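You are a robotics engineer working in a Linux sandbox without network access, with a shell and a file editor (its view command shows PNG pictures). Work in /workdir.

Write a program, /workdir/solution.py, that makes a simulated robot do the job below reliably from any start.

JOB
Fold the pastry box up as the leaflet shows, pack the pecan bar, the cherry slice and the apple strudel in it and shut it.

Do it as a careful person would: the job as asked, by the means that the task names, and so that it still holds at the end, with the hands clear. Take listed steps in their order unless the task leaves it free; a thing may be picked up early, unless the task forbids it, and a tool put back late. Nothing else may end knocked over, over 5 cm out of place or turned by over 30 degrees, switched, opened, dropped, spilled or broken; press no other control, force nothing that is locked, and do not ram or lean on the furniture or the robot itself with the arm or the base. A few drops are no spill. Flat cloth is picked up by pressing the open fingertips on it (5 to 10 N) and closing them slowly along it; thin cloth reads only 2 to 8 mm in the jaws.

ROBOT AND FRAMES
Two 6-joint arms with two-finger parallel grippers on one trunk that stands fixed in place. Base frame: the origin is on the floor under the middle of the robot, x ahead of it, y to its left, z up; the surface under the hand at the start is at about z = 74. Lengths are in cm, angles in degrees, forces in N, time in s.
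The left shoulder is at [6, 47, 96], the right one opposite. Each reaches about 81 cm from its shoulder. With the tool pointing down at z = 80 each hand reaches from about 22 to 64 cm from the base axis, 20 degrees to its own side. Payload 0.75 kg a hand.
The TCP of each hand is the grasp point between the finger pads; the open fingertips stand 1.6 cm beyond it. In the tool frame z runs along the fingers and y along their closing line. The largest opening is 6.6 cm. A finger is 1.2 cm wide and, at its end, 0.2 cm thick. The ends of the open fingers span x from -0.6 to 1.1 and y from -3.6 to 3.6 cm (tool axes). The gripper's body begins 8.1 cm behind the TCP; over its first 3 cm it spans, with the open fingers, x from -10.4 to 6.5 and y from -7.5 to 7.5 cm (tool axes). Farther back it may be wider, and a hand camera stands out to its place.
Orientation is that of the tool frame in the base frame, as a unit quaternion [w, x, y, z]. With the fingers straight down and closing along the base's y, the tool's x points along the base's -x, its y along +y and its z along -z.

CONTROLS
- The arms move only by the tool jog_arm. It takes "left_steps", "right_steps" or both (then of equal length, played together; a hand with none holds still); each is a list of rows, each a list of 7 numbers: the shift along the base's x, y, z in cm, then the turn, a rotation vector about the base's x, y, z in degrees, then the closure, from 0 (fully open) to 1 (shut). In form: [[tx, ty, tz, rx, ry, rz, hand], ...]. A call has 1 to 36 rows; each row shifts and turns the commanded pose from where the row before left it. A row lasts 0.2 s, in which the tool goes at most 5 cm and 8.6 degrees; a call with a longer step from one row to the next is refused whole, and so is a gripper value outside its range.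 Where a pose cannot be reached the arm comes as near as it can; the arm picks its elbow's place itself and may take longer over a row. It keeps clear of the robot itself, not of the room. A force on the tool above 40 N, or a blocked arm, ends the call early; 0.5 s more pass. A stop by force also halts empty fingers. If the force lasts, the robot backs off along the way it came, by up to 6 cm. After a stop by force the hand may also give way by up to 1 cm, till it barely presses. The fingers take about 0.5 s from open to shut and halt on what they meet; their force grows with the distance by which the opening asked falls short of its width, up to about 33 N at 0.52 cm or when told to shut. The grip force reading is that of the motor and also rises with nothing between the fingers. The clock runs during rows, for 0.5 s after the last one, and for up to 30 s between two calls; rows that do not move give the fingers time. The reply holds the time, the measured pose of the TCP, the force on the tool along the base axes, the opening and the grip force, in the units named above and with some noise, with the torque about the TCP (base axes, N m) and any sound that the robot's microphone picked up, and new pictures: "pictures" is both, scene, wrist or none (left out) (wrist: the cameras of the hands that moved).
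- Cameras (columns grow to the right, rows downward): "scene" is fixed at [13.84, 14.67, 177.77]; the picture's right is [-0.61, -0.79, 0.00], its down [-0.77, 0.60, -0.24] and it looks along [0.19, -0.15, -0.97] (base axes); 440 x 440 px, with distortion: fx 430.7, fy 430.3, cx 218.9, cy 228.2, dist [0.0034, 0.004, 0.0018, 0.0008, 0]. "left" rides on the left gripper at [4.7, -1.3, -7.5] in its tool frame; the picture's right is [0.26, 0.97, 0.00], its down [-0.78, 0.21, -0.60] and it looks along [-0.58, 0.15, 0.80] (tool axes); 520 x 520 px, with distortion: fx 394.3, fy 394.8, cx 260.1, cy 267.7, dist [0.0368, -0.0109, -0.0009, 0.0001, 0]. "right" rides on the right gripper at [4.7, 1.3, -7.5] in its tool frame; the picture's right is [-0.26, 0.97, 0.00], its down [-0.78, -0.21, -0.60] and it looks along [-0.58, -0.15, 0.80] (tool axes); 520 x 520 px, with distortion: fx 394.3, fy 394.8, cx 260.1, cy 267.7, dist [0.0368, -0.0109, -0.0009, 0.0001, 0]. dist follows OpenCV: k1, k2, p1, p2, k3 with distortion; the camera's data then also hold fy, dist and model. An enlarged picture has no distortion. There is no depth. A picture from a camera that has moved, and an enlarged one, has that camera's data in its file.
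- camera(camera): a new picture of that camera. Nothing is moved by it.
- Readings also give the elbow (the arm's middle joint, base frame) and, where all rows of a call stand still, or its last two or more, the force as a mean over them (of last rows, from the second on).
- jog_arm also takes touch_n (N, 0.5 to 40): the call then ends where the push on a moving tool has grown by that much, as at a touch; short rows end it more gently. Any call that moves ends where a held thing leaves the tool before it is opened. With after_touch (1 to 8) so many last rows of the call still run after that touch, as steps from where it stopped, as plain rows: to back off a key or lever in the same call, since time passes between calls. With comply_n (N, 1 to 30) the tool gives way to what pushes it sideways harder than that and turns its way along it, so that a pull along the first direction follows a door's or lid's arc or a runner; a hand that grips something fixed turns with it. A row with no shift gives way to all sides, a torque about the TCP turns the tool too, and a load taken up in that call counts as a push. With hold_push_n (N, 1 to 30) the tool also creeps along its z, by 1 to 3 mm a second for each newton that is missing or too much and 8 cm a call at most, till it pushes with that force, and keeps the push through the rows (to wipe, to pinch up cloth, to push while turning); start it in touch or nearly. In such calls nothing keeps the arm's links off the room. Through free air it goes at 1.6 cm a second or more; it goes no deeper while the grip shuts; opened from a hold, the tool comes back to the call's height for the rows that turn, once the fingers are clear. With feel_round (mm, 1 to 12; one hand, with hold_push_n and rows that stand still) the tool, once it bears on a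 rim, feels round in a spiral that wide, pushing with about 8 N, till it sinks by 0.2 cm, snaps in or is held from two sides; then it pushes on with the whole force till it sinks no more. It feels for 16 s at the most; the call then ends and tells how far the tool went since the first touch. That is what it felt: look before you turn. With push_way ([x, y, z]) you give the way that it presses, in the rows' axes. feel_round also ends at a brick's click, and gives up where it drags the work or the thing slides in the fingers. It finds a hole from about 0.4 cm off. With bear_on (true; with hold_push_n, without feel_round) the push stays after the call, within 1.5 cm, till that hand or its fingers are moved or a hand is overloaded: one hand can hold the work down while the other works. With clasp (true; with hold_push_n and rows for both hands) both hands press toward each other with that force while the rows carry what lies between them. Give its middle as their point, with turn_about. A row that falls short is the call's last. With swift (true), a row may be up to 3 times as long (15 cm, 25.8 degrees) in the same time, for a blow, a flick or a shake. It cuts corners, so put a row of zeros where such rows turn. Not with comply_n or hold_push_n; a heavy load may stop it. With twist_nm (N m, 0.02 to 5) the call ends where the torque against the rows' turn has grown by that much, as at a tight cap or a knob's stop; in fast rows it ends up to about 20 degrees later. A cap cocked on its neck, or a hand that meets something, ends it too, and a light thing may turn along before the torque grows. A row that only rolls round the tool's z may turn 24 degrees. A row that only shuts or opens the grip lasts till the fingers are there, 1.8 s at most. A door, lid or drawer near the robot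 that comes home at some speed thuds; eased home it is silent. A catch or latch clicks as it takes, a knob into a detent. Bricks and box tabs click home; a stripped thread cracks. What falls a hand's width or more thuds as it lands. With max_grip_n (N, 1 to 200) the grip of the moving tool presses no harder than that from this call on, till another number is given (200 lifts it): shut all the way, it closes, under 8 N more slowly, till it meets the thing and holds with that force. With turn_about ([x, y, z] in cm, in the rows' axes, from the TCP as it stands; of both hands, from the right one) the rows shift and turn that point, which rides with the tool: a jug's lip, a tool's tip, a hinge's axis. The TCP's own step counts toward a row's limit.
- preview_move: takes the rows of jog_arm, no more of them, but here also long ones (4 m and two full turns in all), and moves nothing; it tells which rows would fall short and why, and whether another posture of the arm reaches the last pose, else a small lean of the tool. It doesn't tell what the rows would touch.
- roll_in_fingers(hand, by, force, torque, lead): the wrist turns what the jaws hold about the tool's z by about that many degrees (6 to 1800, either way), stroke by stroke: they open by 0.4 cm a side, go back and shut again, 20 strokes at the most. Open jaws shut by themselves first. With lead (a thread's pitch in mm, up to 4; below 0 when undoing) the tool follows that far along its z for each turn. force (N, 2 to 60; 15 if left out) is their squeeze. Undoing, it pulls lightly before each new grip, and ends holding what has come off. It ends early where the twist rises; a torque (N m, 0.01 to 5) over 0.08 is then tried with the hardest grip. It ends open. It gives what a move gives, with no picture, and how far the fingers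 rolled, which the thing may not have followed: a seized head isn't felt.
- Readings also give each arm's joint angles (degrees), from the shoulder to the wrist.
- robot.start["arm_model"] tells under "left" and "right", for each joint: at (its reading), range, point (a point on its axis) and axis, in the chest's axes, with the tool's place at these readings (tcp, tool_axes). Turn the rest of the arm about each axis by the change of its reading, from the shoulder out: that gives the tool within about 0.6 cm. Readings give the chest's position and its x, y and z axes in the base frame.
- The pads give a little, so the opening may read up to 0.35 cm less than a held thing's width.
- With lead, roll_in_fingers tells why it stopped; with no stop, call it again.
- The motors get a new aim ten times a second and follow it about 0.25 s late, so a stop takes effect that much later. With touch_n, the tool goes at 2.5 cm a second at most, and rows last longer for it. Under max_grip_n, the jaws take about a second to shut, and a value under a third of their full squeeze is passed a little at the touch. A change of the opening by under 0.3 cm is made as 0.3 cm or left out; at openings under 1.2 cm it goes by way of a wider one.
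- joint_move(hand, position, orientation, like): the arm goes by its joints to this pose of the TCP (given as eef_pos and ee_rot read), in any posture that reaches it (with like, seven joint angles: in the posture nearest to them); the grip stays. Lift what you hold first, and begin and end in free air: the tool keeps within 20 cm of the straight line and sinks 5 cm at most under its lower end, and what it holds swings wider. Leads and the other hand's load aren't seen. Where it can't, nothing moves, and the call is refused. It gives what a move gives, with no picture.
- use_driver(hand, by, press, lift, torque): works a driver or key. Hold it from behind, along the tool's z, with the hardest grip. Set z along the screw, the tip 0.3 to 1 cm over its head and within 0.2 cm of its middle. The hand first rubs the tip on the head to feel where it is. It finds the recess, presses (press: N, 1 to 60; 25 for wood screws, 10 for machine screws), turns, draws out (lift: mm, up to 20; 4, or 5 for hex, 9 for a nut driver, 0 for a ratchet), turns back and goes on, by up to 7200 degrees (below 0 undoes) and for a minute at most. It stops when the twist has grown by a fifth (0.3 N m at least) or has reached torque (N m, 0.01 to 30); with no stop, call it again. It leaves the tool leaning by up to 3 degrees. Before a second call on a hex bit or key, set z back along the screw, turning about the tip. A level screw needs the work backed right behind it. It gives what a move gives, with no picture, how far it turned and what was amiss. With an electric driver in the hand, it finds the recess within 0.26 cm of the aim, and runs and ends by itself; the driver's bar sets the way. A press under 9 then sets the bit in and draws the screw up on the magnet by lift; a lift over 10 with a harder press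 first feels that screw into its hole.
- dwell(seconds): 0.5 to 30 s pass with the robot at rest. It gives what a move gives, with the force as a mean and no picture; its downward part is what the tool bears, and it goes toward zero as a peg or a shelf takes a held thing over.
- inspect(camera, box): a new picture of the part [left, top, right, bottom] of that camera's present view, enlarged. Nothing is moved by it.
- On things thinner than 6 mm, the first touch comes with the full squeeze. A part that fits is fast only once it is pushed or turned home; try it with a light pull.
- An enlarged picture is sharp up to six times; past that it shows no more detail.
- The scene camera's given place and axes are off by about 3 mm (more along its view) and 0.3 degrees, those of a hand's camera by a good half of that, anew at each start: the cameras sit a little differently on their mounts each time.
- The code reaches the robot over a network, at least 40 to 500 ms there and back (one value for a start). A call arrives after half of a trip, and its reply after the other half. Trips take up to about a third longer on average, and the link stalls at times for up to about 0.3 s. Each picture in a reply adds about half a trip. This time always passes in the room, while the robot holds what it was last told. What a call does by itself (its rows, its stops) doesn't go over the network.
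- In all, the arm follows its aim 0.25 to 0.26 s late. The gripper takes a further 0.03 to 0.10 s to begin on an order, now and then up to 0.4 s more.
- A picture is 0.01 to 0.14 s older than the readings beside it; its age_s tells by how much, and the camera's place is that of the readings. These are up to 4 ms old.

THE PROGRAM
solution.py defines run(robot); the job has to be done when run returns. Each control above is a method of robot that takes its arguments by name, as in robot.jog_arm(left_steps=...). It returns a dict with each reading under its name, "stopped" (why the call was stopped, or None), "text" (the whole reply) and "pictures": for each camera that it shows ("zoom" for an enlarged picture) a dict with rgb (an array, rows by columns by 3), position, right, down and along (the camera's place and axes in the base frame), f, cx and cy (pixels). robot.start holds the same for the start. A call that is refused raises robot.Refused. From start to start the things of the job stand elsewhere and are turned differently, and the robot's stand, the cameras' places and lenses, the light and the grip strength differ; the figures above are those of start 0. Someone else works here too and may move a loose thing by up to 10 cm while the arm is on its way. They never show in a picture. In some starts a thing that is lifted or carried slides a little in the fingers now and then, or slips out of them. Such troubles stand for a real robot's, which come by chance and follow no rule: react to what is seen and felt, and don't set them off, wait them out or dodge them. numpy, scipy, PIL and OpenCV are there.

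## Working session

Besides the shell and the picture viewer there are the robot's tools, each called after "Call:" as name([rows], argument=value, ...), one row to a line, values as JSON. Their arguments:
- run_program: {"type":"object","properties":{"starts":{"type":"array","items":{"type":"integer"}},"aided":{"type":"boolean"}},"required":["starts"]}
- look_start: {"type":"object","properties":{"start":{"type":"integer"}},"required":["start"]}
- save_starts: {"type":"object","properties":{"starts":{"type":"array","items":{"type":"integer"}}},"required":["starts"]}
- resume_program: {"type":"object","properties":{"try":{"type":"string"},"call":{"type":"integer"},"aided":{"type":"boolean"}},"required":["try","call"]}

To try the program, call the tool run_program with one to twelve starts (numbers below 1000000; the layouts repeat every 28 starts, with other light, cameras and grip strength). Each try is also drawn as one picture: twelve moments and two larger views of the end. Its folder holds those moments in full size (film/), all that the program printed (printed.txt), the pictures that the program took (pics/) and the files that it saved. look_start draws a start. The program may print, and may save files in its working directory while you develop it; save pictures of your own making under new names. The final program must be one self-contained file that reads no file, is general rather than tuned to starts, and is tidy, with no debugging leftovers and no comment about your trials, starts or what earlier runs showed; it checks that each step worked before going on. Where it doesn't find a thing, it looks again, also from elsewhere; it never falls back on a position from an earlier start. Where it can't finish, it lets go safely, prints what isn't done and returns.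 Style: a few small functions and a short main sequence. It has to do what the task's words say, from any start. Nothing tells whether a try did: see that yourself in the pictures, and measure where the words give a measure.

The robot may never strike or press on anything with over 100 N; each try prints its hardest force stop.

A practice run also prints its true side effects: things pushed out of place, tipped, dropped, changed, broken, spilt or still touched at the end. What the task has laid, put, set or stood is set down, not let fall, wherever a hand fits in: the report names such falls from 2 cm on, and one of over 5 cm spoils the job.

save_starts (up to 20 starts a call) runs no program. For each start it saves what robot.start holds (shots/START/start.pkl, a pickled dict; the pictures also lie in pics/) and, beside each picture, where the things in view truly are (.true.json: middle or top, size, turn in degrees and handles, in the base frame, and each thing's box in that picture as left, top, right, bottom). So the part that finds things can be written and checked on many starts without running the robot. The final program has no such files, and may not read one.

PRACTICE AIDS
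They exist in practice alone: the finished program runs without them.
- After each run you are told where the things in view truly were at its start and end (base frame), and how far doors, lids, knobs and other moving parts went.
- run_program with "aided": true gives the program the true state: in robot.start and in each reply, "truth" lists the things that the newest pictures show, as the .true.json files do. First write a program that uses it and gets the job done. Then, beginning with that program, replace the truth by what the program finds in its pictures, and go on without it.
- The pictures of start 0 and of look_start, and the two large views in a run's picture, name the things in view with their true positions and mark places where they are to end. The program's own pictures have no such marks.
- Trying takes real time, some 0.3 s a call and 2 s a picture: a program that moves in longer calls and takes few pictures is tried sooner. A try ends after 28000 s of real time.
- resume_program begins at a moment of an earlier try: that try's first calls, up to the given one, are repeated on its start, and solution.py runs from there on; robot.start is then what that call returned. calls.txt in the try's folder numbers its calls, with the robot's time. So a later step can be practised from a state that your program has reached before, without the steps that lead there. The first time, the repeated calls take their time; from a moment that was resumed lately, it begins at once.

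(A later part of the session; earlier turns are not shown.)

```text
truly, at the start (base frame, cm): pastry box middle [40.1, 19.1, 74.1], turned 15.0 degrees; pecan bar middle [47.5, -34.0, 75.6], turned 115.0 degrees; pastry box inside top [40.1, 19.3, 74.3], turned 15.0 degrees; cherry slice middle [44.4, -27.3, 75.5], turned 115.0 degrees; apple strudel middle [41.2, -20.6, 75.8], turned 113.0 degrees; pastry box left front ear middle [32.7, 5.4, 74.1], turned to -0.0 degrees (shut 90.0, open 0.0); pastry box left side middle [29.8, 16.4, 74.1], turned to 0.0 degrees (shut 90.0, open 0.0); pastry box front wall middle [42.9, 8.3, 74.1], turned to -0.0 degrees (shut 90.0, open 0.0); pastry box wall top middle [43.6, 5.8, 74.1], turned to -0.0 degrees (shut 90.0, open 0.0); pastry box inner wall middle [44.2, 3.3, 74.1], turned to -0.0 degrees (shut 90.0, open 0.0); pastry box left back ear middle [27.0, 27.2, 74.1], turned to 0.0 degrees (shut 90.0, open 0.0); pastry box right front ear middle [53.3, 10.7, 74.1], turned to -0.0 degrees (shut 90.0, open 0.0); pastry box back wall middle [37.3, 29.9, 74.1], turned to -0.0 degrees (shut 90.0, open 0.0); baking tray middle [44.4, -27.3, 74.5], turned 115.0 degrees; pastry box right side middle [50.4, 21.8, 74.1], turned to 0.0 degrees (shut 90.0, open 0.0); pastry box right back ear middle [47.6, 32.5, 74.1], turned to 0.0 degrees (shut 90.0, open 0.0)
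truly, at the end (base frame, cm): pastry box middle [39.9, 2.3, 74.1], turned -5.0 degrees; pastry box inside top [40.0, 2.4, 74.3], turned -5.0 degrees; baking tray middle [44.4, -27.3, 74.5], turned 115.0 degrees; pastry box back wall middle [40.7, 11.1, 76.4], turned to 90.7 degrees (shut 90.0, open 0.0); pastry box wall top middle [39.2, -6.3, 78.7], turned to 85.8 degrees (shut 90.0, open 0.0); pastry box front wall middle [39.1, -6.6, 76.4], turned to 89.4 degrees (shut 90.0, open 0.0); pastry box inner wall middle [39.2, -5.9, 76.5], turned to 93.3 degrees (shut 90.0, open 0.0); pastry box left lid wing middle [32.0, 3.2, 76.6], turned to 87.6 degrees (shut 90.0, open 0.0); pastry box left side middle [31.6, 3.0, 76.4], turned to 89.5 degrees (shut 90.0, open 0.0); pastry box lid middle [40.0, 2.7, 78.3], turned to 91.6 degrees (shut 90.0, open 0.0); pastry box right lid wing middle [47.9, 1.8, 76.6], turned to 87.6 degrees (shut 90.0, open 0.0)
truly, parts that move: pastry box left front ear turns from 90 (shut) to 0 (open) degrees: -0 at the start, -0 to 172 on the way, 89.6 at the end; pastry box left side turns from 90 (shut) to 0 (open) degrees: 0 at the start, 0 to 129.7 on the way, 89.5 at the end; pastry box front wall turns from 90 (shut) to 0 (open) degrees: -0 at the start, -0.1 to 91.7 on the way, 89.4 at the end; pastry box wall top turns from 90 (shut) to 0 (open) degrees: -0 at the start, -0 to 86.7 on the way, 85.8 at the end; pastry box inner wall turns from 90 (shut) to 0 (open) degrees: -0 at the start, -0 to 121.8 on the way, 93.3 at the end; pastry box left back ear turns from 90 (shut) to 0 (open) degrees: 0 at the start, 0 to 172 on the way, 94.5 at the end; pastry box right front ear turns from 90 (shut) to 0 (open) degrees: -0 at the start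, -2.8 to 172 on the way, 89.6 at the end; pastry box back wall turns from 90 (shut) to 0 (open) degrees: -0 at the start, -1.6 to 91.2 on the way, 90.7 at the end

start 128: the program ran to its end; ended at 1816 s after 881 calls; force stops 1, the hardest at 40 N; side effects: none; picture: runs/114_start128/film.png
truly, at the start (base frame, cm): pastry box middle [47.1, 17.1, 74.1], turned -10.0 degrees; pecan bar middle [48.1, -20.9, 75.6], turned -54.0 degrees; pastry box inside top [47.1, 17.3, 74.3], turned -10.0 degrees; cherry slice middle [52.5, -26.8, 75.5], turned -54.0 degrees; apple strudel middle [56.9, -32.7, 75.8], turned -56.0 degrees; pastry box left front ear middle [34.5, 7.8, 74.1], turned to -0.0 degrees (shut 90.0, open 0.0); pastry box left side middle [36.6, 19.0, 74.1], turned to 0.0 degrees (shut 90.0, open 0.0); pastry box wall top middle [44.6, 3.5, 74.1], turned to -0.0 degrees (shut 90.0, open 0.0); pastry box front wall middle [45.1, 6.1, 74.1], turned to -0.0 degrees (shut 90.0, open 0.0); pastry box inner wall middle [44.1, 1.0, 74.1], turned to -0.0 degrees (shut 90.0, open 0.0); baking tray middle [52.5, -26.8, 74.5], turned -53.0 degrees; pastry box left back ear middle [38.6, 29.9, 74.1], turned to 0.0 degrees (shut 90.0, open 0.0); pastry box right front ear middle [55.5, 3.9, 74.1], turned to -0.0 degrees (shut 90.0, open 0.0); pastry box back wall middle [49.1, 28.1, 74.1], turned to -0.0 degrees (shut 90.0, open 0.0); pastry box right side middle [57.6, 15.2, 74.1], turned to 0.0 degrees (shut 90.0, open 0.0)
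truly, at the end (base frame, cm): pastry box inside top [41.1, 2.7, 74.3], turned 2.0 degrees; pastry box back wall middle [40.8, 11.4, 76.4], turned to 90.8 degrees (shut 90.0, open 0.0); baking tray middle [52.5, -26.8, 74.5], turned -53.0 degrees; pastry box wall top middle [41.4, -6.1, 78.7], turned to 86.5 degrees (shut 90.0, open 0.0); pastry box front wall middle [41.4, -6.4, 76.4], turned to 89.4 degrees (shut 90.0, open 0.0); pastry box inner wall middle [41.4, -5.7, 76.5], turned to 92.5 degrees (shut 90.0, open 0.0); pastry box lid flap middle [41.4, -5.2, 76.2], turned to 93.9 degrees (shut 90.0, open 0.0); pastry box left lid wing middle [33.1, 2.5, 76.6], turned to 87.6 degrees (shut 90.0, open 0.0); pastry box lid middle [41.1, 3.0, 78.3], turned to 91.5 degrees (shut 90.0, open 0.0); pastry box left side middle [32.7, 2.2, 76.4], turned to 89.6 degrees (shut 90.0, open 0.0); pastry box right lid wing middle [49.1, 3.0, 76.6], turned to 87.6 degrees (shut 90.0, open 0.0)
truly, parts that move: pastry box left front ear turns from 90 (shut) to 0 (open) degrees: -0 at the start, -1.3 to 172 on the way, 89.6 at the end; pastry box left side turns from 90 (shut) to 0 (open) degrees: 0 at the start, 0 to 127.5 on the way, 89.6 at the end; pastry box wall top turns from 90 (shut) to 0 (open) degrees: -0 at the start, -0.1 to 87.9 on the way, 86.5 at the end; pastry box front wall turns from 90 (shut) to 0 (open) degrees: -0 at the start, -0.1 to 91.6 on the way, 89.4 at the end; pastry box inner wall turns from 90 (shut) to 0 (open) degrees: -0 at the start, -0.1 to 121.8 on the way, 92.5 at the end; pastry box left back ear turns from 90 (shut) to 0 (open) degrees: 0 at the start, -1.3 to 172 on the way, 97.9 at the end; pastry box right front ear turns from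 90 (shut) to 0 (open) degrees: -0 at the start, -1.3 to 172 on the way, 89.6 at the end; pastry box back wall turns from 90 (shut) to 0 (open) degrees: -0 at the start, -1.5 to 91.1 on the way, 90.8 at the end

start 129: the program ran to its end; ended at 1605 s after 913 calls; force stops 0; side effects: none; picture: runs/114_start129/film.png
truly, at the start (base frame, cm): pastry box middle [46.7, 4.0, 74.1], turned 13.0 degrees; pecan bar middle [41.2, -31.8, 75.6], turned 29.0 degrees; pastry box inside top [46.6, 4.2, 74.3], turned 13.0 degrees; cherry slice middle [47.6, -28.1, 75.5], turned 29.0 degrees; apple strudel middle [54.0, -24.4, 75.8], turned 27.0 degrees; pastry box left side middle [36.3, 1.6, 74.1], turned to 0.0 degrees (shut 90.0, open 0.0); pastry box left back ear middle [33.7, 12.4, 74.1], turned to 0.0 degrees (shut 90.0, open 0.0); pastry box left front ear middle [38.9, -9.5, 74.1], turned to -0.0 degrees (shut 90.0, open 0.0); baking tray middle [47.6, -28.1, 74.5], turned 30.0 degrees; pastry box back wall middle [44.1, 14.9, 74.1], turned to -0.0 degrees (shut 90.0, open 0.0); pastry box left lid wing middle [32.1, 23.3, 74.1], turned to 0.0 degrees (shut 90.0, open 0.0); pastry box front wall middle [49.3, -6.8, 74.1], turned to -0.0 degrees (shut 90.0, open 0.0); pastry box lid middle [41.6, 25.3, 74.1], turned to 0.0 degrees (shut 90.0, open 0.0); pastry box wall top middle [49.8, -9.3, 74.1], turned to -0.0 degrees (shut 90.0, open 0.0); pastry box inner wall middle [50.4, -11.8, 74.1], turned to -0.0 degrees (shut 90.0, open 0.0); pastry box right side middle [57.0, 6.5, 74.1], turned to 0.0 degrees (shut 90.0, open 0.0)
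truly, at the end (base frame, cm): pastry box middle [42.4, 2.6, 74.1], turned -2.0 degrees; pastry box inside top [42.4, 2.8, 74.3], turned -2.0 degrees; baking tray middle [47.6, -28.1, 74.5], turned 30.0 degrees; pastry box left back ear middle [36.8, 11.1, 76.4], turned to 96.8 degrees (shut 90.0, open 0.0); pastry box back wall middle [42.7, 11.5, 76.4], turned to 90.8 degrees (shut 90.0, open 0.0); pastry box wall top middle [42.1, -6.0, 78.7], turned to 86.6 degrees (shut 90.0, open 0.0); pastry box front wall middle [42.1, -6.3, 76.4], turned to 89.4 degrees (shut 90.0, open 0.0); pastry box left lid wing middle [34.4, 3.1, 76.6], turned to 87.6 degrees (shut 90.0, open 0.0); pastry box left side middle [34.0, 2.9, 76.4], turned to 89.6 degrees (shut 90.0, open 0.0); pastry box inner wall middle [42.1, -5.6, 76.5], turned to 92.4 degrees (shut 90.0, open 0.0); pastry box lid middle [42.4, 3.0, 78.3], turned to 91.5 degrees (shut 90.0, open 0.0)
truly, parts that move: pastry box left side turns from 90 (shut) to 0 (open) degrees: 0 at the start, 0 to 133.7 on the way, 89.6 at the end; pastry box left back ear turns from 90 (shut) to 0 (open) degrees: 0 at the start, 0 to 172 on the way, 96.8 at the end; pastry box left front ear turns from 90 (shut) to 0 (open) degrees: -0 at the start, -0.1 to 172 on the way, 89.6 at the end; pastry box back wall turns from 90 (shut) to 0 (open) degrees: -0 at the start, -1.4 to 91 on the way, 90.8 at the end; pastry box left lid wing turns from 90 (shut) to 0 (open) degrees: 0 at the start, 0 to 155.8 on the way, 87.6 at the end; pastry box front wall turns from 90 (shut) to 0 (open) degrees: -0 at the start, -0.1 to 93.5 on the way, 89.4 at the end; pastry box lid turns from 90 (shut) to 0 (open) degrees: 0 at the start, -0.5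 to 91.5 on the way, 91.5 at the end; pastry box wall top turns from 90 (shut) to 0 (open) degrees: -0 at the start, -0.8 to 88.4 on the way, 86.6 at the end

start 130: the program ran to its end; ended at 1654 s after 870 calls; force stops 0; side effects: none; picture: runs/114_start130/film.png
truly, at the start (base frame, cm): pastry box middle [46.8, 10.8, 74.1], turned -16.0 degrees; pecan bar middle [28.6, -23.7, 75.6], turned 13.0 degrees; pastry box inside top [46.8, 11.0, 74.3], turned -16.0 degrees; cherry slice middle [35.8, -22.0, 75.5], turned 13.0 degrees; apple strudel middle [43.0, -20.2, 75.8], turned 11.0 degrees; baking tray middle [35.8, -22.0, 74.5], turned 14.0 degrees; pastry box left front ear middle [33.4, 2.7, 74.1], turned to -0.0 degrees (shut 90.0, open 0.0); pastry box left side middle [36.5, 13.7, 74.1], turned to 0.0 degrees (shut 90.0, open 0.0); pastry box front wall middle [43.7, 0.1, 74.1], turned to -0.0 degrees (shut 90.0, open 0.0); pastry box wall top middle [43.0, -2.4, 74.1], turned to -0.0 degrees (shut 90.0, open 0.0); pastry box inner wall middle [42.3, -4.9, 74.1], turned to -0.0 degrees (shut 90.0, open 0.0); pastry box left back ear middle [39.6, 24.4, 74.1], turned to 0.0 degrees (shut 90.0, open 0.0); pastry box right front ear middle [53.9, -3.1, 74.1], turned to -0.0 degrees (shut 90.0, open 0.0); pastry box back wall middle [49.8, 21.6, 74.1], turned to -0.0 degrees (shut 90.0, open 0.0); pastry box right side middle [57.1, 7.9, 74.1], turned to 0.0 degrees (shut 90.0, open 0.0)
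truly, at the end (base frame, cm): pastry box middle [42.1, 1.5, 74.1], turned -3.0 degrees; pastry box inside top [42.1, 1.6, 74.3], turned -3.0 degrees; baking tray middle [35.8, -22.0, 74.5], turned 14.0 degrees; pastry box back wall middle [42.6, 10.3, 76.4], turned to 90.9 degrees (shut 90.0, open 0.0); pastry box wall top middle [41.7, -7.1, 78.7], turned to 87.5 degrees (shut 90.0, open 0.0); pastry box front wall middle [41.7, -7.5, 76.4], turned to 89.3 degrees (shut 90.0, open 0.0); pastry box inner wall middle [41.7, -6.8, 76.5], turned to 91.6 degrees (shut 90.0, open 0.0); pastry box lid flap middle [41.7, -6.3, 76.2], turned to 92.9 degrees (shut 90.0, open 0.0); pastry box left lid wing middle [34.1, 2.1, 76.6], turned to 87.6 degrees (shut 90.0, open 0.0); pastry box left side middle [33.7, 1.9, 76.4], turned to 89.7 degrees (shut 90.0, open 0.0); pastry box lid middle [42.1, 1.9, 78.3], turned to 91.4 degrees (shut 90.0, open 0.0)
truly, parts that move: pastry box left front ear turns from 90 (shut) to 0 (open) degrees: -0 at the start, -1 to 172 on the way, 89.6 at the end; pastry box left side turns from 90 (shut) to 0 (open) degrees: 0 at the start, 0 to 133.8 on the way, 89.7 at the end; pastry box front wall turns from 90 (shut) to 0 (open) degrees: -0 at the start, -0.1 to 91.9 on the way, 89.3 at the end; pastry box wall top turns from 90 (shut) to 0 (open) degrees: -0 at the start, -0 to 88.5 on the way, 87.5 at the end; pastry box inner wall turns from 90 (shut) to 0 (open) degrees: -0 at the start, -0.1 to 121.7 on the way, 91.6 at the end; pastry box left back ear turns from 90 (shut) to 0 (open) degrees: 0 at the start, -1 to 172 on the way, 99.3 at the end; pastry box right front ear turns from 90 (shut) to 0 (open) degrees: -0 at the start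, -0.1 to 172 on the way, 89.6 at the end; pastry box back wall turns from 90 (shut) to 0 (open) degrees: -0 at the start, -1.5 to 91.4 on the way, 90.9 at the end

start 131: the program ran to its end; ended at 1781 s after 834 calls; force stops 1, the hardest at 47 N; side effects: none; picture: runs/114_start131/film.png
truly, at the start (base frame, cm): pastry box middle [36.5, 18.1, 74.1], turned -6.0 degrees; pecan bar middle [35.0, -9.5, 75.6], turned -15.0 degrees; pastry box inside top [36.5, 18.2, 74.3], turned -6.0 degrees; cherry slice middle [42.2, -11.4, 75.5], turned -15.0 degrees; apple strudel middle [49.4, -13.2, 75.8], turned -17.0 degrees; pastry box front wall middle [35.4, 6.9, 74.1], turned to -0.0 degrees (shut 90.0, open 0.0); pastry box wall top middle [35.1, 4.4, 74.1], turned to -0.0 degrees (shut 90.0, open 0.0); pastry box left front ear middle [24.7, 7.8, 74.1], turned to -0.0 degrees (shut 90.0, open 0.0); pastry box left side middle [25.9, 19.1, 74.1], turned to 0.0 degrees (shut 90.0, open 0.0); pastry box inner wall middle [34.9, 1.8, 74.1], turned to -0.0 degrees (shut 90.0, open 0.0); pastry box right front ear middle [45.9, 5.6, 74.1], turned to -0.0 degrees (shut 90.0, open 0.0); pastry box right side middle [47.1, 17.0, 74.1], turned to 0.0 degrees (shut 90.0, open 0.0); pastry box back wall middle [37.6, 29.2, 74.1], turned to -0.0 degrees (shut 90.0, open 0.0); pastry box left back ear middle [27.0, 30.2, 74.1], turned to 0.0 degrees (shut 90.0, open 0.0); baking tray middle [42.2, -11.4, 74.5], turned -15.0 degrees; pastry box right back ear middle [48.2, 28.1, 74.1], turned to 0.0 degrees (shut 90.0, open 0.0)
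truly, at the end (base frame, cm): pastry box middle [41.9, 8.6, 74.1], turned -10.0 degrees; pastry box inside top [41.9, 8.8, 74.3], turned -10.0 degrees; pastry box back wall middle [43.5, 17.3, 76.4], turned to 90.7 degrees (shut 90.0, open 0.0); pastry box left lid wing middle [34.0, 10.3, 76.6], turned to 87.6 degrees (shut 90.0, open 0.0); pastry box left side middle [33.6, 10.1, 76.4], turned to 89.6 degrees (shut 90.0, open 0.0); pastry box lid middle [42.0, 9.0, 78.3], turned to 91.5 degrees (shut 90.0, open 0.0); baking tray middle [42.2, -11.4, 74.5], turned -15.0 degrees; pastry box right lid wing middle [49.8, 7.4, 76.6], turned to 87.6 degrees (shut 90.0, open 0.0); pastry box right side middle [50.1, 7.1, 76.4], turned to 89.6 degrees (shut 90.0, open 0.0); pastry box wall top middle [40.3, 0.1, 78.7], turned to 83.9 degrees (shut 90.0, open 0.0); pastry box inner wall middle [40.4, 0.5, 76.5], turned to 95.2 degrees (shut 90.0, open 0.0); pastry box front wall middle [40.3, -0.2, 76.4], turned to 89.4 degrees (shut 90.0, open 0.0)
truly, parts that move: pastry box front wall turns from 90 (shut) to 0 (open) degrees: -0 at the start, -0.1 to 92.3 on the way, 89.4 at the end; pastry box wall top turns from 90 (shut) to 0 (open) degrees: -0 at the start, -0 to 85.4 on the way, 83.9 at the end; pastry box left front ear turns from 90 (shut) to 0 (open) degrees: -0 at the start, -2.9 to 172 on the way, 89.6 at the end; pastry box left side turns from 90 (shut) to 0 (open) degrees: 0 at the start, 0 to 135.9 on the way, 89.6 at the end; pastry box inner wall turns from 90 (shut) to 0 (open) degrees: -0 at the start, -0.1 to 121.8 on the way, 95.2 at the end; pastry box right front ear turns from 90 (shut) to 0 (open) degrees: -0 at the start, -0.8 to 172 on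 the way, 89.6 at the end; pastry box right side turns from 90 (shut) to 0 (open) degrees: 0 at the start, 0 to 134.5 on the way, 89.6 at the end; pastry box back wall turns from 90 (shut) to 0 (open) degrees: -0 at the start, -1.5 to 90.9 on the way, 90.7 at the end

start 132: the program ran to its end; ended at 1604 s after 925 calls; force stops 0; side effects: none; picture: runs/114_start132/film.png
truly, at the start (base frame, cm): pastry box middle [44.8, 4.4, 74.1], turned -11.0 degrees; pecan bar middle [35.9, -41.4, 75.6], turned 113.0 degrees; pastry box inside top [44.8, 4.6, 74.3], turned -11.0 degrees; cherry slice middle [32.9, -34.6, 75.5], turned 113.0 degrees; apple strudel middle [30.0, -27.8, 75.8], turned 111.0 degrees; pastry box left front ear middle [32.2, -4.9, 74.1], turned to -0.0 degrees (shut 90.0, open 0.0); pastry box left side middle [34.3, 6.4, 74.1], turned to 0.0 degrees (shut 90.0, open 0.0); pastry box front wall middle [42.8, -6.6, 74.1], turned to -0.0 degrees (shut 90.0, open 0.0); pastry box wall top middle [42.3, -9.1, 74.1], turned to -0.0 degrees (shut 90.0, open 0.0); pastry box inner wall middle [41.8, -11.6, 74.1], turned to -0.0 degrees (shut 90.0, open 0.0); pastry box left back ear middle [36.4, 17.3, 74.1], turned to 0.0 degrees (shut 90.0, open 0.0); pastry box back wall middle [46.9, 15.4, 74.1], turned to -0.0 degrees (shut 90.0, open 0.0); pastry box right front ear middle [53.2, -8.8, 74.1], turned to -0.0 degrees (shut 90.0, open 0.0); baking tray middle [32.9, -34.6, 74.5], turned 114.0 degrees; pastry box right side middle [55.3, 2.5, 74.1], turned to 0.0 degrees (shut 90.0, open 0.0); pastry box left lid wing middle [39.4, 27.9, 74.1], turned to 0.0 degrees (shut 90.0, open 0.0)
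truly, at the end (base frame, cm): pastry box inside top [42.1, 2.5, 74.3], turned 2.0 degrees; baking tray middle [32.9, -34.6, 74.5], turned 114.0 degrees; pastry box back wall middle [41.9, 11.3, 76.4], turned to 90.7 degrees (shut 90.0, open 0.0); pastry box wall top middle [42.4, -6.2, 78.7], turned to 84.0 degrees (shut 90.0, open 0.0); pastry box front wall middle [42.4, -6.6, 76.4], turned to 89.4 degrees (shut 90.0, open 0.0); pastry box inner wall middle [42.4, -5.8, 76.5], turned to 95.0 degrees (shut 90.0, open 0.0); pastry box lid flap middle [42.4, -5.4, 76.2], turned to 92.5 degrees (shut 90.0, open 0.0); pastry box left lid wing middle [34.1, 2.4, 76.6], turned to 87.6 degrees (shut 90.0, open 0.0); pastry box left side middle [33.7, 2.1, 76.4], turned to 89.6 degrees (shut 90.0, open 0.0); pastry box lid middle [42.1, 2.8, 78.3], turned to 91.5 degrees (shut 90.0, open 0.0)
truly, parts that move: pastry box left front ear turns from 90 (shut) to 0 (open) degrees: -0 at the start, -1.6 to 172 on the way, 89.6 at the end; pastry box left side turns from 90 (shut) to 0 (open) degrees: 0 at the start, 0 to 135.2 on the way, 89.6 at the end; pastry box front wall turns from 90 (shut) to 0 (open) degrees: -0 at the start, -0.1 to 92.3 on the way, 89.4 at the end; pastry box wall top turns from 90 (shut) to 0 (open) degrees: -0 at the start, -0 to 85.5 on the way, 84 at the end; pastry box inner wall turns from 90 (shut) to 0 (open) degrees: -0 at the start, -0.1 to 122.4 on the way, 95 at the end; pastry box left back ear turns from 90 (shut) to 0 (open) degrees: 0 at the start, -1.6 to 172 on the way, 95.8 at the end; pastry box back wall turns from 90 (shut) to 0 (open) degrees: -0 at the start, -1.4 to 90.9 on the way, 90.7 at the end; pastry box right front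 ear turns from 90 (shut) to 0 (open) degrees: -0 at the start, -1 to 172 on the way, 89.6 at the end

start 133: the program ran to its end; ended at 1784 s after 906 calls; force stops 0; side effects: none; picture: runs/114_start133/film.png
truly, at the start (base frame, cm): pastry box middle [50.7, 11.6, 74.1], turned -6.0 degrees; pecan bar middle [51.5, -17.6, 75.6], turned -127.0 degrees; pastry box inside top [50.8, 11.8, 74.3], turned -6.0 degrees; cherry slice middle [47.1, -23.5, 75.5], turned -127.0 degrees; apple strudel middle [42.7, -29.5, 75.8], turned -129.0 degrees; pastry box left front ear middle [38.9, 1.4, 74.1], turned to -0.0 degrees (shut 90.0, open 0.0); pastry box left side middle [40.1, 12.8, 74.1], turned to 0.0 degrees (shut 90.0, open 0.0); baking tray middle [47.1, -23.5, 74.5], turned -126.0 degrees; pastry box front wall middle [49.5, 0.5, 74.1], turned to -0.0 degrees (shut 90.0, open 0.0); pastry box wall top middle [49.3, -2.1, 74.1], turned to -0.0 degrees (shut 90.0, open 0.0); pastry box left back ear middle [41.4, 23.8, 74.1], turned to 0.0 degrees (shut 90.0, open 0.0); pastry box inner wall middle [49.0, -4.6, 74.1], turned to -0.0 degrees (shut 90.0, open 0.0); pastry box back wall middle [51.9, 22.7, 74.1], turned to -0.0 degrees (shut 90.0, open 0.0); pastry box right front ear middle [60.1, -0.9, 74.1], turned to -0.0 degrees (shut 90.0, open 0.0); pastry box right side middle [61.3, 10.5, 74.1], turned to 0.0 degrees (shut 90.0, open 0.0); pastry box left lid wing middle [43.5, 34.7, 74.1], turned to 0.0 degrees (shut 90.0, open 0.0)
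truly, at the end (base frame, cm): pastry box middle [42.3, 2.1, 74.1], turned -2.0 degrees; pastry box inside top [42.3, 2.2, 74.3], turned -2.0 degrees; baking tray middle [47.1, -23.5, 74.5], turned -126.0 degrees; pastry box back wall middle [42.6, 10.9, 76.4], turned to 90.8 degrees (shut 90.0, open 0.0); pastry box wall top middle [42.0, -6.5, 78.7], turned to 87.6 degrees (shut 90.0, open 0.0); pastry box front wall middle [42.0, -6.9, 76.4], turned to 89.4 degrees (shut 90.0, open 0.0); pastry box inner wall middle [42.1, -6.2, 76.5], turned to 91.4 degrees (shut 90.0, open 0.0); pastry box left lid wing middle [34.3, 2.5, 76.6], turned to 87.6 degrees (shut 90.0, open 0.0); pastry box left side middle [33.9, 2.3, 76.4], turned to 89.7 degrees (shut 90.0, open 0.0); pastry box lid middle [42.3, 2.5, 78.3], turned to 91.4 degrees (shut 90.0, open 0.0)
truly, parts that move: pastry box left front ear turns from 90 (shut) to 0 (open) degrees: -0 at the start, -0.3 to 172 on the way, 89.6 at the end; pastry box left side turns from 90 (shut) to 0 (open) degrees: 0 at the start, 0 to 134.2 on the way, 89.7 at the end; pastry box front wall turns from 90 (shut) to 0 (open) degrees: -0 at the start, -0.1 to 92.4 on the way, 89.4 at the end; pastry box wall top turns from 90 (shut) to 0 (open) degrees: -0 at the start, -0 to 89.2 on the way, 87.6 at the end; pastry box left back ear turns from 90 (shut) to 0 (open) degrees: 0 at the start, -0.3 to 172 on the way, 98.2 at the end; pastry box inner wall turns from 90 (shut) to 0 (open) degrees: -0 at the start, -0 to 121.5 on the way, 91.4 at the end; pastry box back wall turns from 90 (shut) to 0 (open) degrees: -0 at the start, -1.5 to 91 on the way, 90.8 at the end; pastry box right front ear turns from 90 (shut) to 0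 (open) degrees: -0 at the start, -4.2 to 172 on the way, 89.6 at the end

start 134: the program ran to its end; ended at 1725 s after 910 calls; force stops 1, the hardest at 40 N; side effects: cherry slice broken; picture: runs/114_start134/film.png
truly, at the start (base frame, cm): pastry box middle [46.6, 20.1, 74.1], turned 27.0 degrees; pecan bar middle [38.8, -19.6, 75.6], turned -16.0 degrees; pastry box inside top [46.5, 20.2, 74.3], turned 27.0 degrees; cherry slice middle [46.0, -21.5, 75.5], turned -16.0 degrees; apple strudel middle [53.1, -23.5, 75.8], turned -18.0 degrees; pastry box left side middle [37.1, 15.2, 74.1], turned to 0.0 degrees (shut 90.0, open 0.0); pastry box left front ear middle [42.4, 5.0, 74.1], turned to -0.0 degrees (shut 90.0, open 0.0); baking tray middle [46.0, -21.5, 74.5], turned -15.0 degrees; pastry box left back ear middle [32.0, 25.1, 74.1], turned to 0.0 degrees (shut 90.0, open 0.0); pastry box front wall middle [51.7, 10.2, 74.1], turned to -0.0 degrees (shut 90.0, open 0.0); pastry box wall top middle [52.9, 7.9, 74.1], turned to -0.0 degrees (shut 90.0, open 0.0); pastry box inner wall middle [54.1, 5.6, 74.1], turned to -0.0 degrees (shut 90.0, open 0.0); pastry box back wall middle [41.4, 30.0, 74.1], turned to -0.0 degrees (shut 90.0, open 0.0); pastry box left lid wing middle [27.8, 35.3, 74.1], turned to 0.0 degrees (shut 90.0, open 0.0); pastry box right side middle [56.0, 25.0, 74.1], turned to 0.0 degrees (shut 90.0, open 0.0); pastry box right front ear middle [61.3, 14.8, 74.1], turned to -0.0 degrees (shut 90.0, open 0.0)
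truly, at the end (base frame, cm): pastry box middle [42.7, 2.3, 74.1], turned -1.0 degrees; pastry box inside top [42.7, 2.5, 74.3], turned -1.0 degrees; baking tray middle [46.0, -21.5, 74.5], turned -15.0 degrees; pastry box back wall middle [42.8, 11.2, 76.4], turned to 90.7 degrees (shut 90.0, open 0.0); pastry box wall top middle [42.5, -6.3, 78.7], turned to 87.4 degrees (shut 90.0, open 0.0); pastry box front wall middle [42.5, -6.6, 76.4], turned to 89.3 degrees (shut 90.0, open 0.0); pastry box inner wall middle [42.5, -5.9, 76.5], turned to 91.7 degrees (shut 90.0, open 0.0); pastry box left lid wing middle [34.6, 2.6, 76.6], turned to 87.6 degrees (shut 90.0, open 0.0); pastry box left side middle [34.2, 2.4, 76.4], turned to 89.5 degrees (shut 90.0, open 0.0); pastry box lid flap middle [42.5, -5.5, 76.2], turned to 92.9 degrees (shut 90.0, open 0.0); pastry box lid middle [42.7, 2.7, 78.3], turned to 91.6 degrees (shut 90.0, open 0.0)
truly, parts that move: pastry box left side turns from 90 (shut) to 0 (open) degrees: 0 at the start, 0 to 132.3 on the way, 89.5 at the end; pastry box left front ear turns from 90 (shut) to 0 (open) degrees: -0 at the start, -0 to 172 on the way, 89.6 at the end; pastry box left back ear turns from 90 (shut) to 0 (open) degrees: 0 at the start, 0 to 172 on the way, 95.3 at the end; pastry box front wall turns from 90 (shut) to 0 (open) degrees: -0 at the start, -0.1 to 91.8 on the way, 89.3 at the end; pastry box wall top turns from 90 (shut) to 0 (open) degrees: -0 at the start, -0 to 88.4 on the way, 87.4 at the end; pastry box inner wall turns from 90 (shut) to 0 (open) degrees: -0 at the start, -0 to 121.7 on the way, 91.7 at the end; pastry box back wall turns from 90 (shut) to 0 (open) degrees: -0 at the start, -1.8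 to 90.9 on the way, 90.7 at the end; pastry box left lid wing turns from 90 (shut) to 0 (open) degrees: 0 at the start, 0 to 157.8 on the way, 87.6 at the end

start 135: the program ran to its end; ended at 1760 s after 933 calls; force stops 1, the hardest at 40 N; side effects: none; picture: runs/114_start135/film.png
truly, at the start (base frame, cm): pastry box middle [33.5, 3.5, 74.1], turned 16.0 degrees; pecan bar middle [41.9, -27.1, 75.6], turned -128.0 degrees; pastry box inside top [33.4, 3.7, 74.3], turned 16.0 degrees; cherry slice middle [37.4, -33.0, 75.5], turned -128.0 degrees; apple strudel middle [32.9, -38.9, 75.8], turned -130.0 degrees; baking tray middle [37.4, -33.0, 74.5], turned -127.0 degrees; pastry box left side middle [23.2, 0.5, 74.1], turned to 0.0 degrees (shut 90.0, open 0.0); pastry box front wall middle [36.6, -7.2, 74.1], turned to -0.0 degrees (shut 90.0, open 0.0); pastry box left front ear middle [26.4, -10.5, 74.1], turned to -0.0 degrees (shut 90.0, open 0.0); pastry box wall top middle [37.3, -9.7, 74.1], turned to -0.0 degrees (shut 90.0, open 0.0); pastry box back wall middle [30.3, 14.2, 74.1], turned to -0.0 degrees (shut 90.0, open 0.0); pastry box left back ear middle [20.1, 11.2, 74.1], turned to 0.0 degrees (shut 90.0, open 0.0); pastry box inner wall middle [38.0, -12.2, 74.1], turned to -0.0 degrees (shut 90.0, open 0.0); pastry box right side middle [43.7, 6.5, 74.1], turned to 0.0 degrees (shut 90.0, open 0.0); pastry box right front ear middle [46.9, -4.5, 74.1], turned to -0.0 degrees (shut 90.0, open 0.0); pastry box right back ear middle [40.6, 17.1, 74.1], turned to 0.0 degrees (shut 90.0, open 0.0)
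truly, at the end (base frame, cm): pastry box inside top [41.0, 2.4, 74.3], turned 6.0 degrees; baking tray middle [37.4, -33.0, 74.5], turned -127.0 degrees; pastry box back wall middle [40.0, 11.1, 76.4], turned to 90.7 degrees (shut 90.0, open 0.0); pastry box wall top middle [41.9, -6.3, 78.7], turned to 86.0 degrees (shut 90.0, open 0.0); pastry box front wall middle [42.0, -6.6, 76.4], turned to 89.4 degrees (shut 90.0, open 0.0); pastry box inner wall middle [41.9, -5.9, 76.5], turned to 93.0 degrees (shut 90.0, open 0.0); pastry box lid flap middle [41.8, -5.5, 76.2], turned to 92.0 degrees (shut 90.0, open 0.0); pastry box lid middle [40.9, 2.7, 78.3], turned to 91.6 degrees (shut 90.0, open 0.0); pastry box left lid wing middle [33.0, 1.6, 76.6], turned to 87.6 degrees (shut 90.0, open 0.0); pastry box left side middle [32.6, 1.3, 76.4], turned to 89.5 degrees (shut 90.0, open 0.0); pastry box right lid wing middle [48.9, 3.4, 76.6], turned to 87.6 degrees (shut 90.0, open 0.0); pastry box right side middle [49.3, 3.2, 76.4], turned to 89.5 degrees (shut 90.0, open 0.0)
truly, parts that move: pastry box left side turns from 90 (shut) to 0 (open) degrees: 0 at the start, 0 to 135.9 on the way, 89.5 at the end; pastry box front wall turns from 90 (shut) to 0 (open) degrees: -0 at the start, -0.1 to 91.4 on the way, 89.4 at the end; pastry box left front ear turns from 90 (shut) to 0 (open) degrees: -0 at the start, -3 to 172 on the way, 89.6 at the end; pastry box wall top turns from 90 (shut) to 0 (open) degrees: -0 at the start, -0 to 86.5 on the way, 86 at the end; pastry box back wall turns from 90 (shut) to 0 (open) degrees: -0 at the start, -1.5 to 91 on the way, 90.7 at the end; pastry box left back ear turns from 90 (shut) to 0 (open) degrees: 0 at the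 start, -3 to 172 on the way, 94.7 at the end; pastry box inner wall turns from 90 (shut) to 0 (open) degrees: -0 at the start, -0.1 to 122.3 on the way, 93 at the end; pastry box right side turns from 90 (shut) to 0 (open) degrees: 0 at the start, 0 to 134.7 on the way, 89.5 at the end
```

```bash
cd /workdir/runs; for d in 114_*; do a=$(grep -E '==== fold_all_ears' $d/log.txt | grep -oE '(front|top|inner)=[-0-9.]+' | tr '\n' ' '); b=$(grep -E '==== lifted' $d/log.txt | head -1 | grep -oE '(front|top|inner)=[-0-9.]+' | tr '\n' ' '); n=$(grep -c 'expect inner' $d/log.txt); echo "$d n=$n | $a | $b | $(grep -E 'TROUBLE' $d/log.txt | cut -c1-70)"; done; awk '/==== crease_lid/{f=1} f{print} /==== pack_pastries/{exit}' 114_start134/log.txt | cut -c1-200
```

```text
114_start124 n=2 | inner=19.5  | front=37.1 inner=23.5  | 
114_start125 n=4 | inner=19.5  | front=41.0 inner=23.1  | 
114_start126 n=2 | inner=18.4  | front=39.9 inner=24.0  | 
114_start127 n=3 | inner=22.9  | front=40.7 inner=26.1  | 
114_start128 n=2 | inner=17.0  | front=39.6 inner=24.2  | 
114_start129 n=1 | inner=14.1  | front=39.6 inner=23.1  | 
114_start130 n=2 | inner=16.7  | front=37.5 inner=24.8  | 
114_start131 n=1 | inner=15.4  | front=38.4 inner=24.6  | 
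114_start132 n=2 | inner=19.8  | front=37.3 inner=22.9  | 
114_start133 n=1 | inner=15.4  | front=40.9 inner=23.5  | 
114_start134 n=2 | inner=16.4  | front=39.8 inner=24.1  | 
114_start135 n=1 | inner=16.5  | front=38.0 inner=23.3  | ==== TROUBLE 868 the lid is stuck Traceback (most recent call last):| 
==== crease_lid call 760 t=1399.1 front=89.3 top=87.1 inner=92.0 flap=92.9 left=89.0 LFE=89.6 LBE=93.1 LW=90.3 right=89.0 RFE=89.6 RBE=92.4 RW=67.6 @42.4,2.4,-1
761r -4.3,-5.9,18.7 e0.0,0.1,0.4 F-10,-14,-3 w0.20/0   
762r -4.3,-5.9,18.7 e0.1,0.2,0.4 F2,2,1 w6.60/0   
763   look56 q=0.61 236 [230, 236, 236, 236] step [ 0.   0.  -0.  -0.1 -0.1  0. ] err [-0.3  0.   0.6] top=89±1(87) inner=90±1(92) flap=95±0(93) RW=66±1(68)
764r 0.4,-26.1,19.1 e0.1,-0.0,-0.0 F12,7,-0 w6.60/0   
   spot pecan bar 0.84 [ 38.5 -19.5] 164 err [-0.3  0.1] 0 z75.6 tilt0
766r -6.3,-24.4,19.2 e0.1,0.1,0.1 F8,8,0 w6.60/0   
   spot pecan bar 0.94 [ 38.5 -19.5] 164 err [-0.3  0.1] 0 z75.6 tilt0
768r -4.6,-27.0,9.7 e0.2,0.0,0.4 F9,3,-3 w6.60/0   
769r -4.6,-27.0,9.4 e0.1,0.0,0.3 F2,-0,3 w6.60/0   
   spot pecan bar 0.89 [ 38.5 -19. ] 164 err [-0.3  0.6] 0 z75.6 tilt0
771r -3.1,-21.7,5.4 e0.2,0.0,0.4 F-5,-4,3 w5.90/0   
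772r -3.3,-21.7,5.1 e0.0,0.1,0.1 F-7,-3,1 w5.90/0   
773r -3.2,-21.7,1.6 e0.1,0.0,0.1 F-3,-0,4 w5.90/0   
774r -3.1,-21.6,1.6 e0.2,0.1,-0.0 F-3,-2,3 w3.68/4   
775r -3.3,-21.8,8.7 e0.0,-0.1,-0.2 F0,1,-7 w3.68/5   
776r 3.9,0.5,8.9 e-0.0,-0.0,0.1 F-11,-12,1 w3.68/4   
777   look57 q=0.51 26 [25, 26, 25, 25] step [ 0.1  0.   0.  -0.   0.   0. ] err [-0.3  0.1  0.6] top=89±1(87) inner=90±1(92) flap=95±0(93) RW=66±1(68)
778r 3.9,0.6,4.8 e0.0,0.1,0.2 F1,1,3 w3.68/4   
779r 3.8,0.4,4.5 e-0.1,-0.1,-0.1 F-5,-5,2 w3.68/4   
780r 3.9,0.5,4.6 e-0.0,-0.0,-0.1 F-12,-12,1 w3.68/4   
781r 3.9,0.5,1.7 e0.0,0.0,-0.0 F-6,-6,3 w3.68/4   
782r 4.0,0.6,1.6 e0.1,0.1,0.1 F-6,-4,2 w3.68/4   
783r 4.0,0.5,1.5 e0.0,0.1,0.1 F-10,-10,3 w4.38/0   
784r 4.0,0.5,1.5 e0.0,0.1,0.1 F-11,-10,2 w4.38/0   
785r 3.8,0.3,8.8 e-0.0,-0.1,-0.7 F0,2,-5 w4.38/0   
786r 3.9,0.4,11.8 e0.0,-0.1,-0.6 F3,2,-6 w4.38/0   
787r -1.2,-6.2,17.3 e0.1,-0.0,-0.2 F0,1,-4 w4.38/0   
788r -1.2,-6.3,17.3 e0.1,-0.1,-0.1 F5,7,-1 w6.58/0   
   spot pecan bar 0.86 [46.15  2.76] 0 err [-0.2  0.2] 0 z75.5 tilt0
790r 0.5,-26.2,18.7 e0.2,-0.1,-0.5 F11,8,-1 w6.58/0   
   spot cherry slice 0.87 [ 45.5 -21.5] 164 err [-0.5  0. ] 0 z75.5 tilt0
792r 2.6,-27.5,10.2 e-0.0,0.0,-0.2 F9,4,-2 w6.58/0   
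   spot cherry slice 0.8 [ 45.5  -21.75] 164 err [-0.5 -0.2] 0 z75.5 tilt0
794r 3.6,-23.9,4.7 e-0.0,-0.0,-0.2 F-6,-4,2 w5.98/0   
795r 3.8,-23.8,1.9 e0.1,0.0,0.5 F-4,-4,16 w6.00/1   
796r 3.7,-23.2,1.9 e-0.0,0.6,0.4 F-0,0,14 w1.26/4   
797r 3.8,-23.3,2.0 e0.1,0.5,0.6 F-0,-1,3 w4.12/0   
798r 3.8,-23.2,2.1 e0.1,0.5,0.6 F-2,-2,3 w4.12/0   
799r 3.5,-23.8,9.0 e-0.1,0.0,-0.4 F0,0,-6 w4.12/0   
800r 3.6,-23.8,12.0 e-0.1,0.0,-0.4 F0,0,-6 w4.12/0   
801r 0.2,-26.0,18.8 e0.0,-0.0,-0.3 F-10,-6,-2 w4.12/0   
802r 0.2,-26.0,18.8 e-0.0,-0.1,-0.3 F-3,-1,-1 w6.60/0   
   spot cherry slice 0.84 [ 43.15 -18.86] 166 err [-0.5  0. ] 1 z75.4 tilt0
804r -4.5,-6.0,18.1 e-0.1,0.1,-0.2 F-7,-9,-1 w6.60/0   
805   look58 q=0.62 239 [239, 239, 238, 239] step [ 0.  0.  0. -0.  0.  0.] err [-0.4  0.1  0.6] top=89±1(87) inner=90±1(92) flap=95±0(93) RW=66±1(68)
806r 0.4,-25.0,10.1 e0.0,0.0,-0.3 F9,5,-3 w6.60/0   
   spot cherry slice 0.79 [ 43.15 -18.86] 166 err [-0.5  0. ] 1 z75.4 tilt0
808r 1.3,-21.3,4.8 e-0.0,-0.1,-0.1 F-6,-4,2 w5.90/0   
809r 1.3,-21.2,1.3 e-0.0,-0.0,-0.1 F0,0,3 w5.90/0   
810r 1.2,-21.1,1.2 e-0.1,0.0,-0.3 F0,0,4 w3.52/2   
811r 1.2,-21.3,7.9 e-0.1,-0.1,-0.3 F1,0,-6 w3.20/6   
812r -1.7,0.2,8.0 e-0.2,-0.1,-0.1 F-10,-13,0 w3.22/6   
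813   look59 q=0.67 110 [110, 110, 110, 110] step [ 0.1 -0.   0.  -0.1 -0.   0. ] err [-0.4  0.   0.6] top=89±1(87) inner=90±1(92) flap=95±0(93) RW=65±1(68)
814r -1.6,0.2,4.4 e-0.1,-0.1,-0.1 F-3,-3,2 w3.22/5   
815r -1.6,0.3,4.4 e-0.1,-0.0,-0.1 F-10,-13,0 w3.22/5   
816r -1.6,0.4,4.2 e-0.1,0.0,-0.3 F11,15,-4 w3.22/5   
817r -1.7,0.2,4.0 e-0.2,-0.1,-0.5 F6,7,-6 w3.22/5   
818r -1.5,0.4,1.8 e0.0,0.0,0.2 F2,3,3 w3.22/5   
819r 0.4,0.7,1.9 e-0.1,0.4,0.6 F-12,-15,4 w3.20/5   
820r 0.3,0.7,1.9 e-0.2,0.4,0.6 F-3,-5,0 w4.20/0   
821r 0.3,0.7,1.9 e-0.2,0.4,0.6 F-4,-4,-0 w4.20/0   
822r 0.5,0.2,9.0 e-0.1,-0.1,-0.3 F2,1,-5 w4.20/0   
823r 0.5,0.2,12.1 e-0.0,-0.1,-0.3 F1,2,-5 w4.20/0   
824r -3.9,-5.9,17.6 e0.1,-0.0,-0.3 F12,16,1 w4.20/0   
825r -4.0,-6.0,17.6 e-0.1,-0.1,-0.3 F13,16,2 w6.60/0   
   spot cherry slice 0.84 [42.23  3.14] 0 err [-0.4  0.1] 0 z75.3 tilt0
827r 0.4,-26.3,19.0 e0.0,-0.2,-0.1 F10,8,-0 w6.60/0   
   spot apple strudel 0.81 [ 53.   -23.25] 160 err [-0.2  0.1] -2 z75.8 tilt0
829r 7.7,-27.6,19.2 e0.1,-0.2,0.1 F-12,-6,-3 w6.60/0   
   spot apple strudel 0.89 [ 52.75 -23.25] 162 err [-0.5  0.1] 0 z75.8 tilt0
831r 9.9,-28.8,10.4 e-0.0,0.0,-0.1 F12,6,-2 w6.60/0   
   spot apple strudel 0.87 [ 52.75 -23.25] 162 err [-0.5  0.1] 0 z75.8 tilt0
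833r 11.0,-25.6,5.6 e0.0,-0.0,0.2 F-9,-4,2 w6.00/0   
834r 11.0,-25.5,5.3 e0.0,0.0,-0.1 F-9,-5,2 w6.00/0   
835r 11.0,-25.5,2.0 e0.0,0.1,0.1 F1,-0,3 w6.00/0   
836r 10.8,-25.5,1.8 e-0.1,0.0,-0.2 F1,1,4 w3.56/4   
837r 10.7,-25.6,8.2 e-0.2,-0.0,-0.5 F1,1,-7 w3.56/3   
838r -4.8,0.4,8.6 e-0.4,0.1,-0.0 F-9,-14,-1 w3.56/3   
839   look60 q=0.68 120 [120, 120, 120, 120] step [ 0.1  0.1  0.1  0.2  0.  -0. ] err [-0.5  0.1 -0.3] top=89±1(87) inner=90±1(92) flap=95±0(93) RW=65±1(68)
840r -4.6,0.5,5.1 e-0.2,0.2,0.1 F1,1,4 w3.56/4   
841r -4.4,0.3,4.8 e-0.0,0.0,-0.2 F1,3,2 w3.56/3   
842r -4.6,0.0,4.6 e-0.2,-0.2,-0.4 F2,3,-3 w3.56/3   
843r -4.3,0.4,5.1 e0.1,0.2,0.1 F5,6,-4 w3.56/3   
844r -4.3,0.5,2.3 e0.1,0.2,0.2 F1,2,3 w3.56/4   
845r -4.4,0.4,1.9 e0.0,0.1,0.1 F-3,-4,2 w3.56/3   
846r -4.4,0.4,1.9 e0.0,0.1,0.0 F3,4,-0 w4.24/0   
847r -4.4,0.4,1.8 e0.0,0.1,0.0 F2,4,-0 w4.24/0   
848r -4.4,0.3,9.5 e0.0,-0.0,-0.3 F0,2,-5 w4.24/0   
849r -4.4,0.3,12.1 e0.0,-0.0,-0.3 F1,2,-5 w4.24/0   
850r -7.8,-5.4,17.9 e0.1,-0.0,-0.4 F8,13,-0 w4.24/0   
851r -7.8,-5.5,18.0 e0.1,-0.1,-0.3 F3,3,-4 w6.60/0   
   spot apple strudel 0.68 [37.74  2.77] 176 err [-0.3  0.2] -3 z75.7 tilt0
==== pack_pastries call 852 t=1564.0 front=89.3 top=87.1 inner=92.0 flap=92.9 left=89.0 LFE=89.6 LBE=93.1 LW=90.3 right=89.0 RFE=89.6 RBE=92.4 RW=67.6 @42.6,2.4,0
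```

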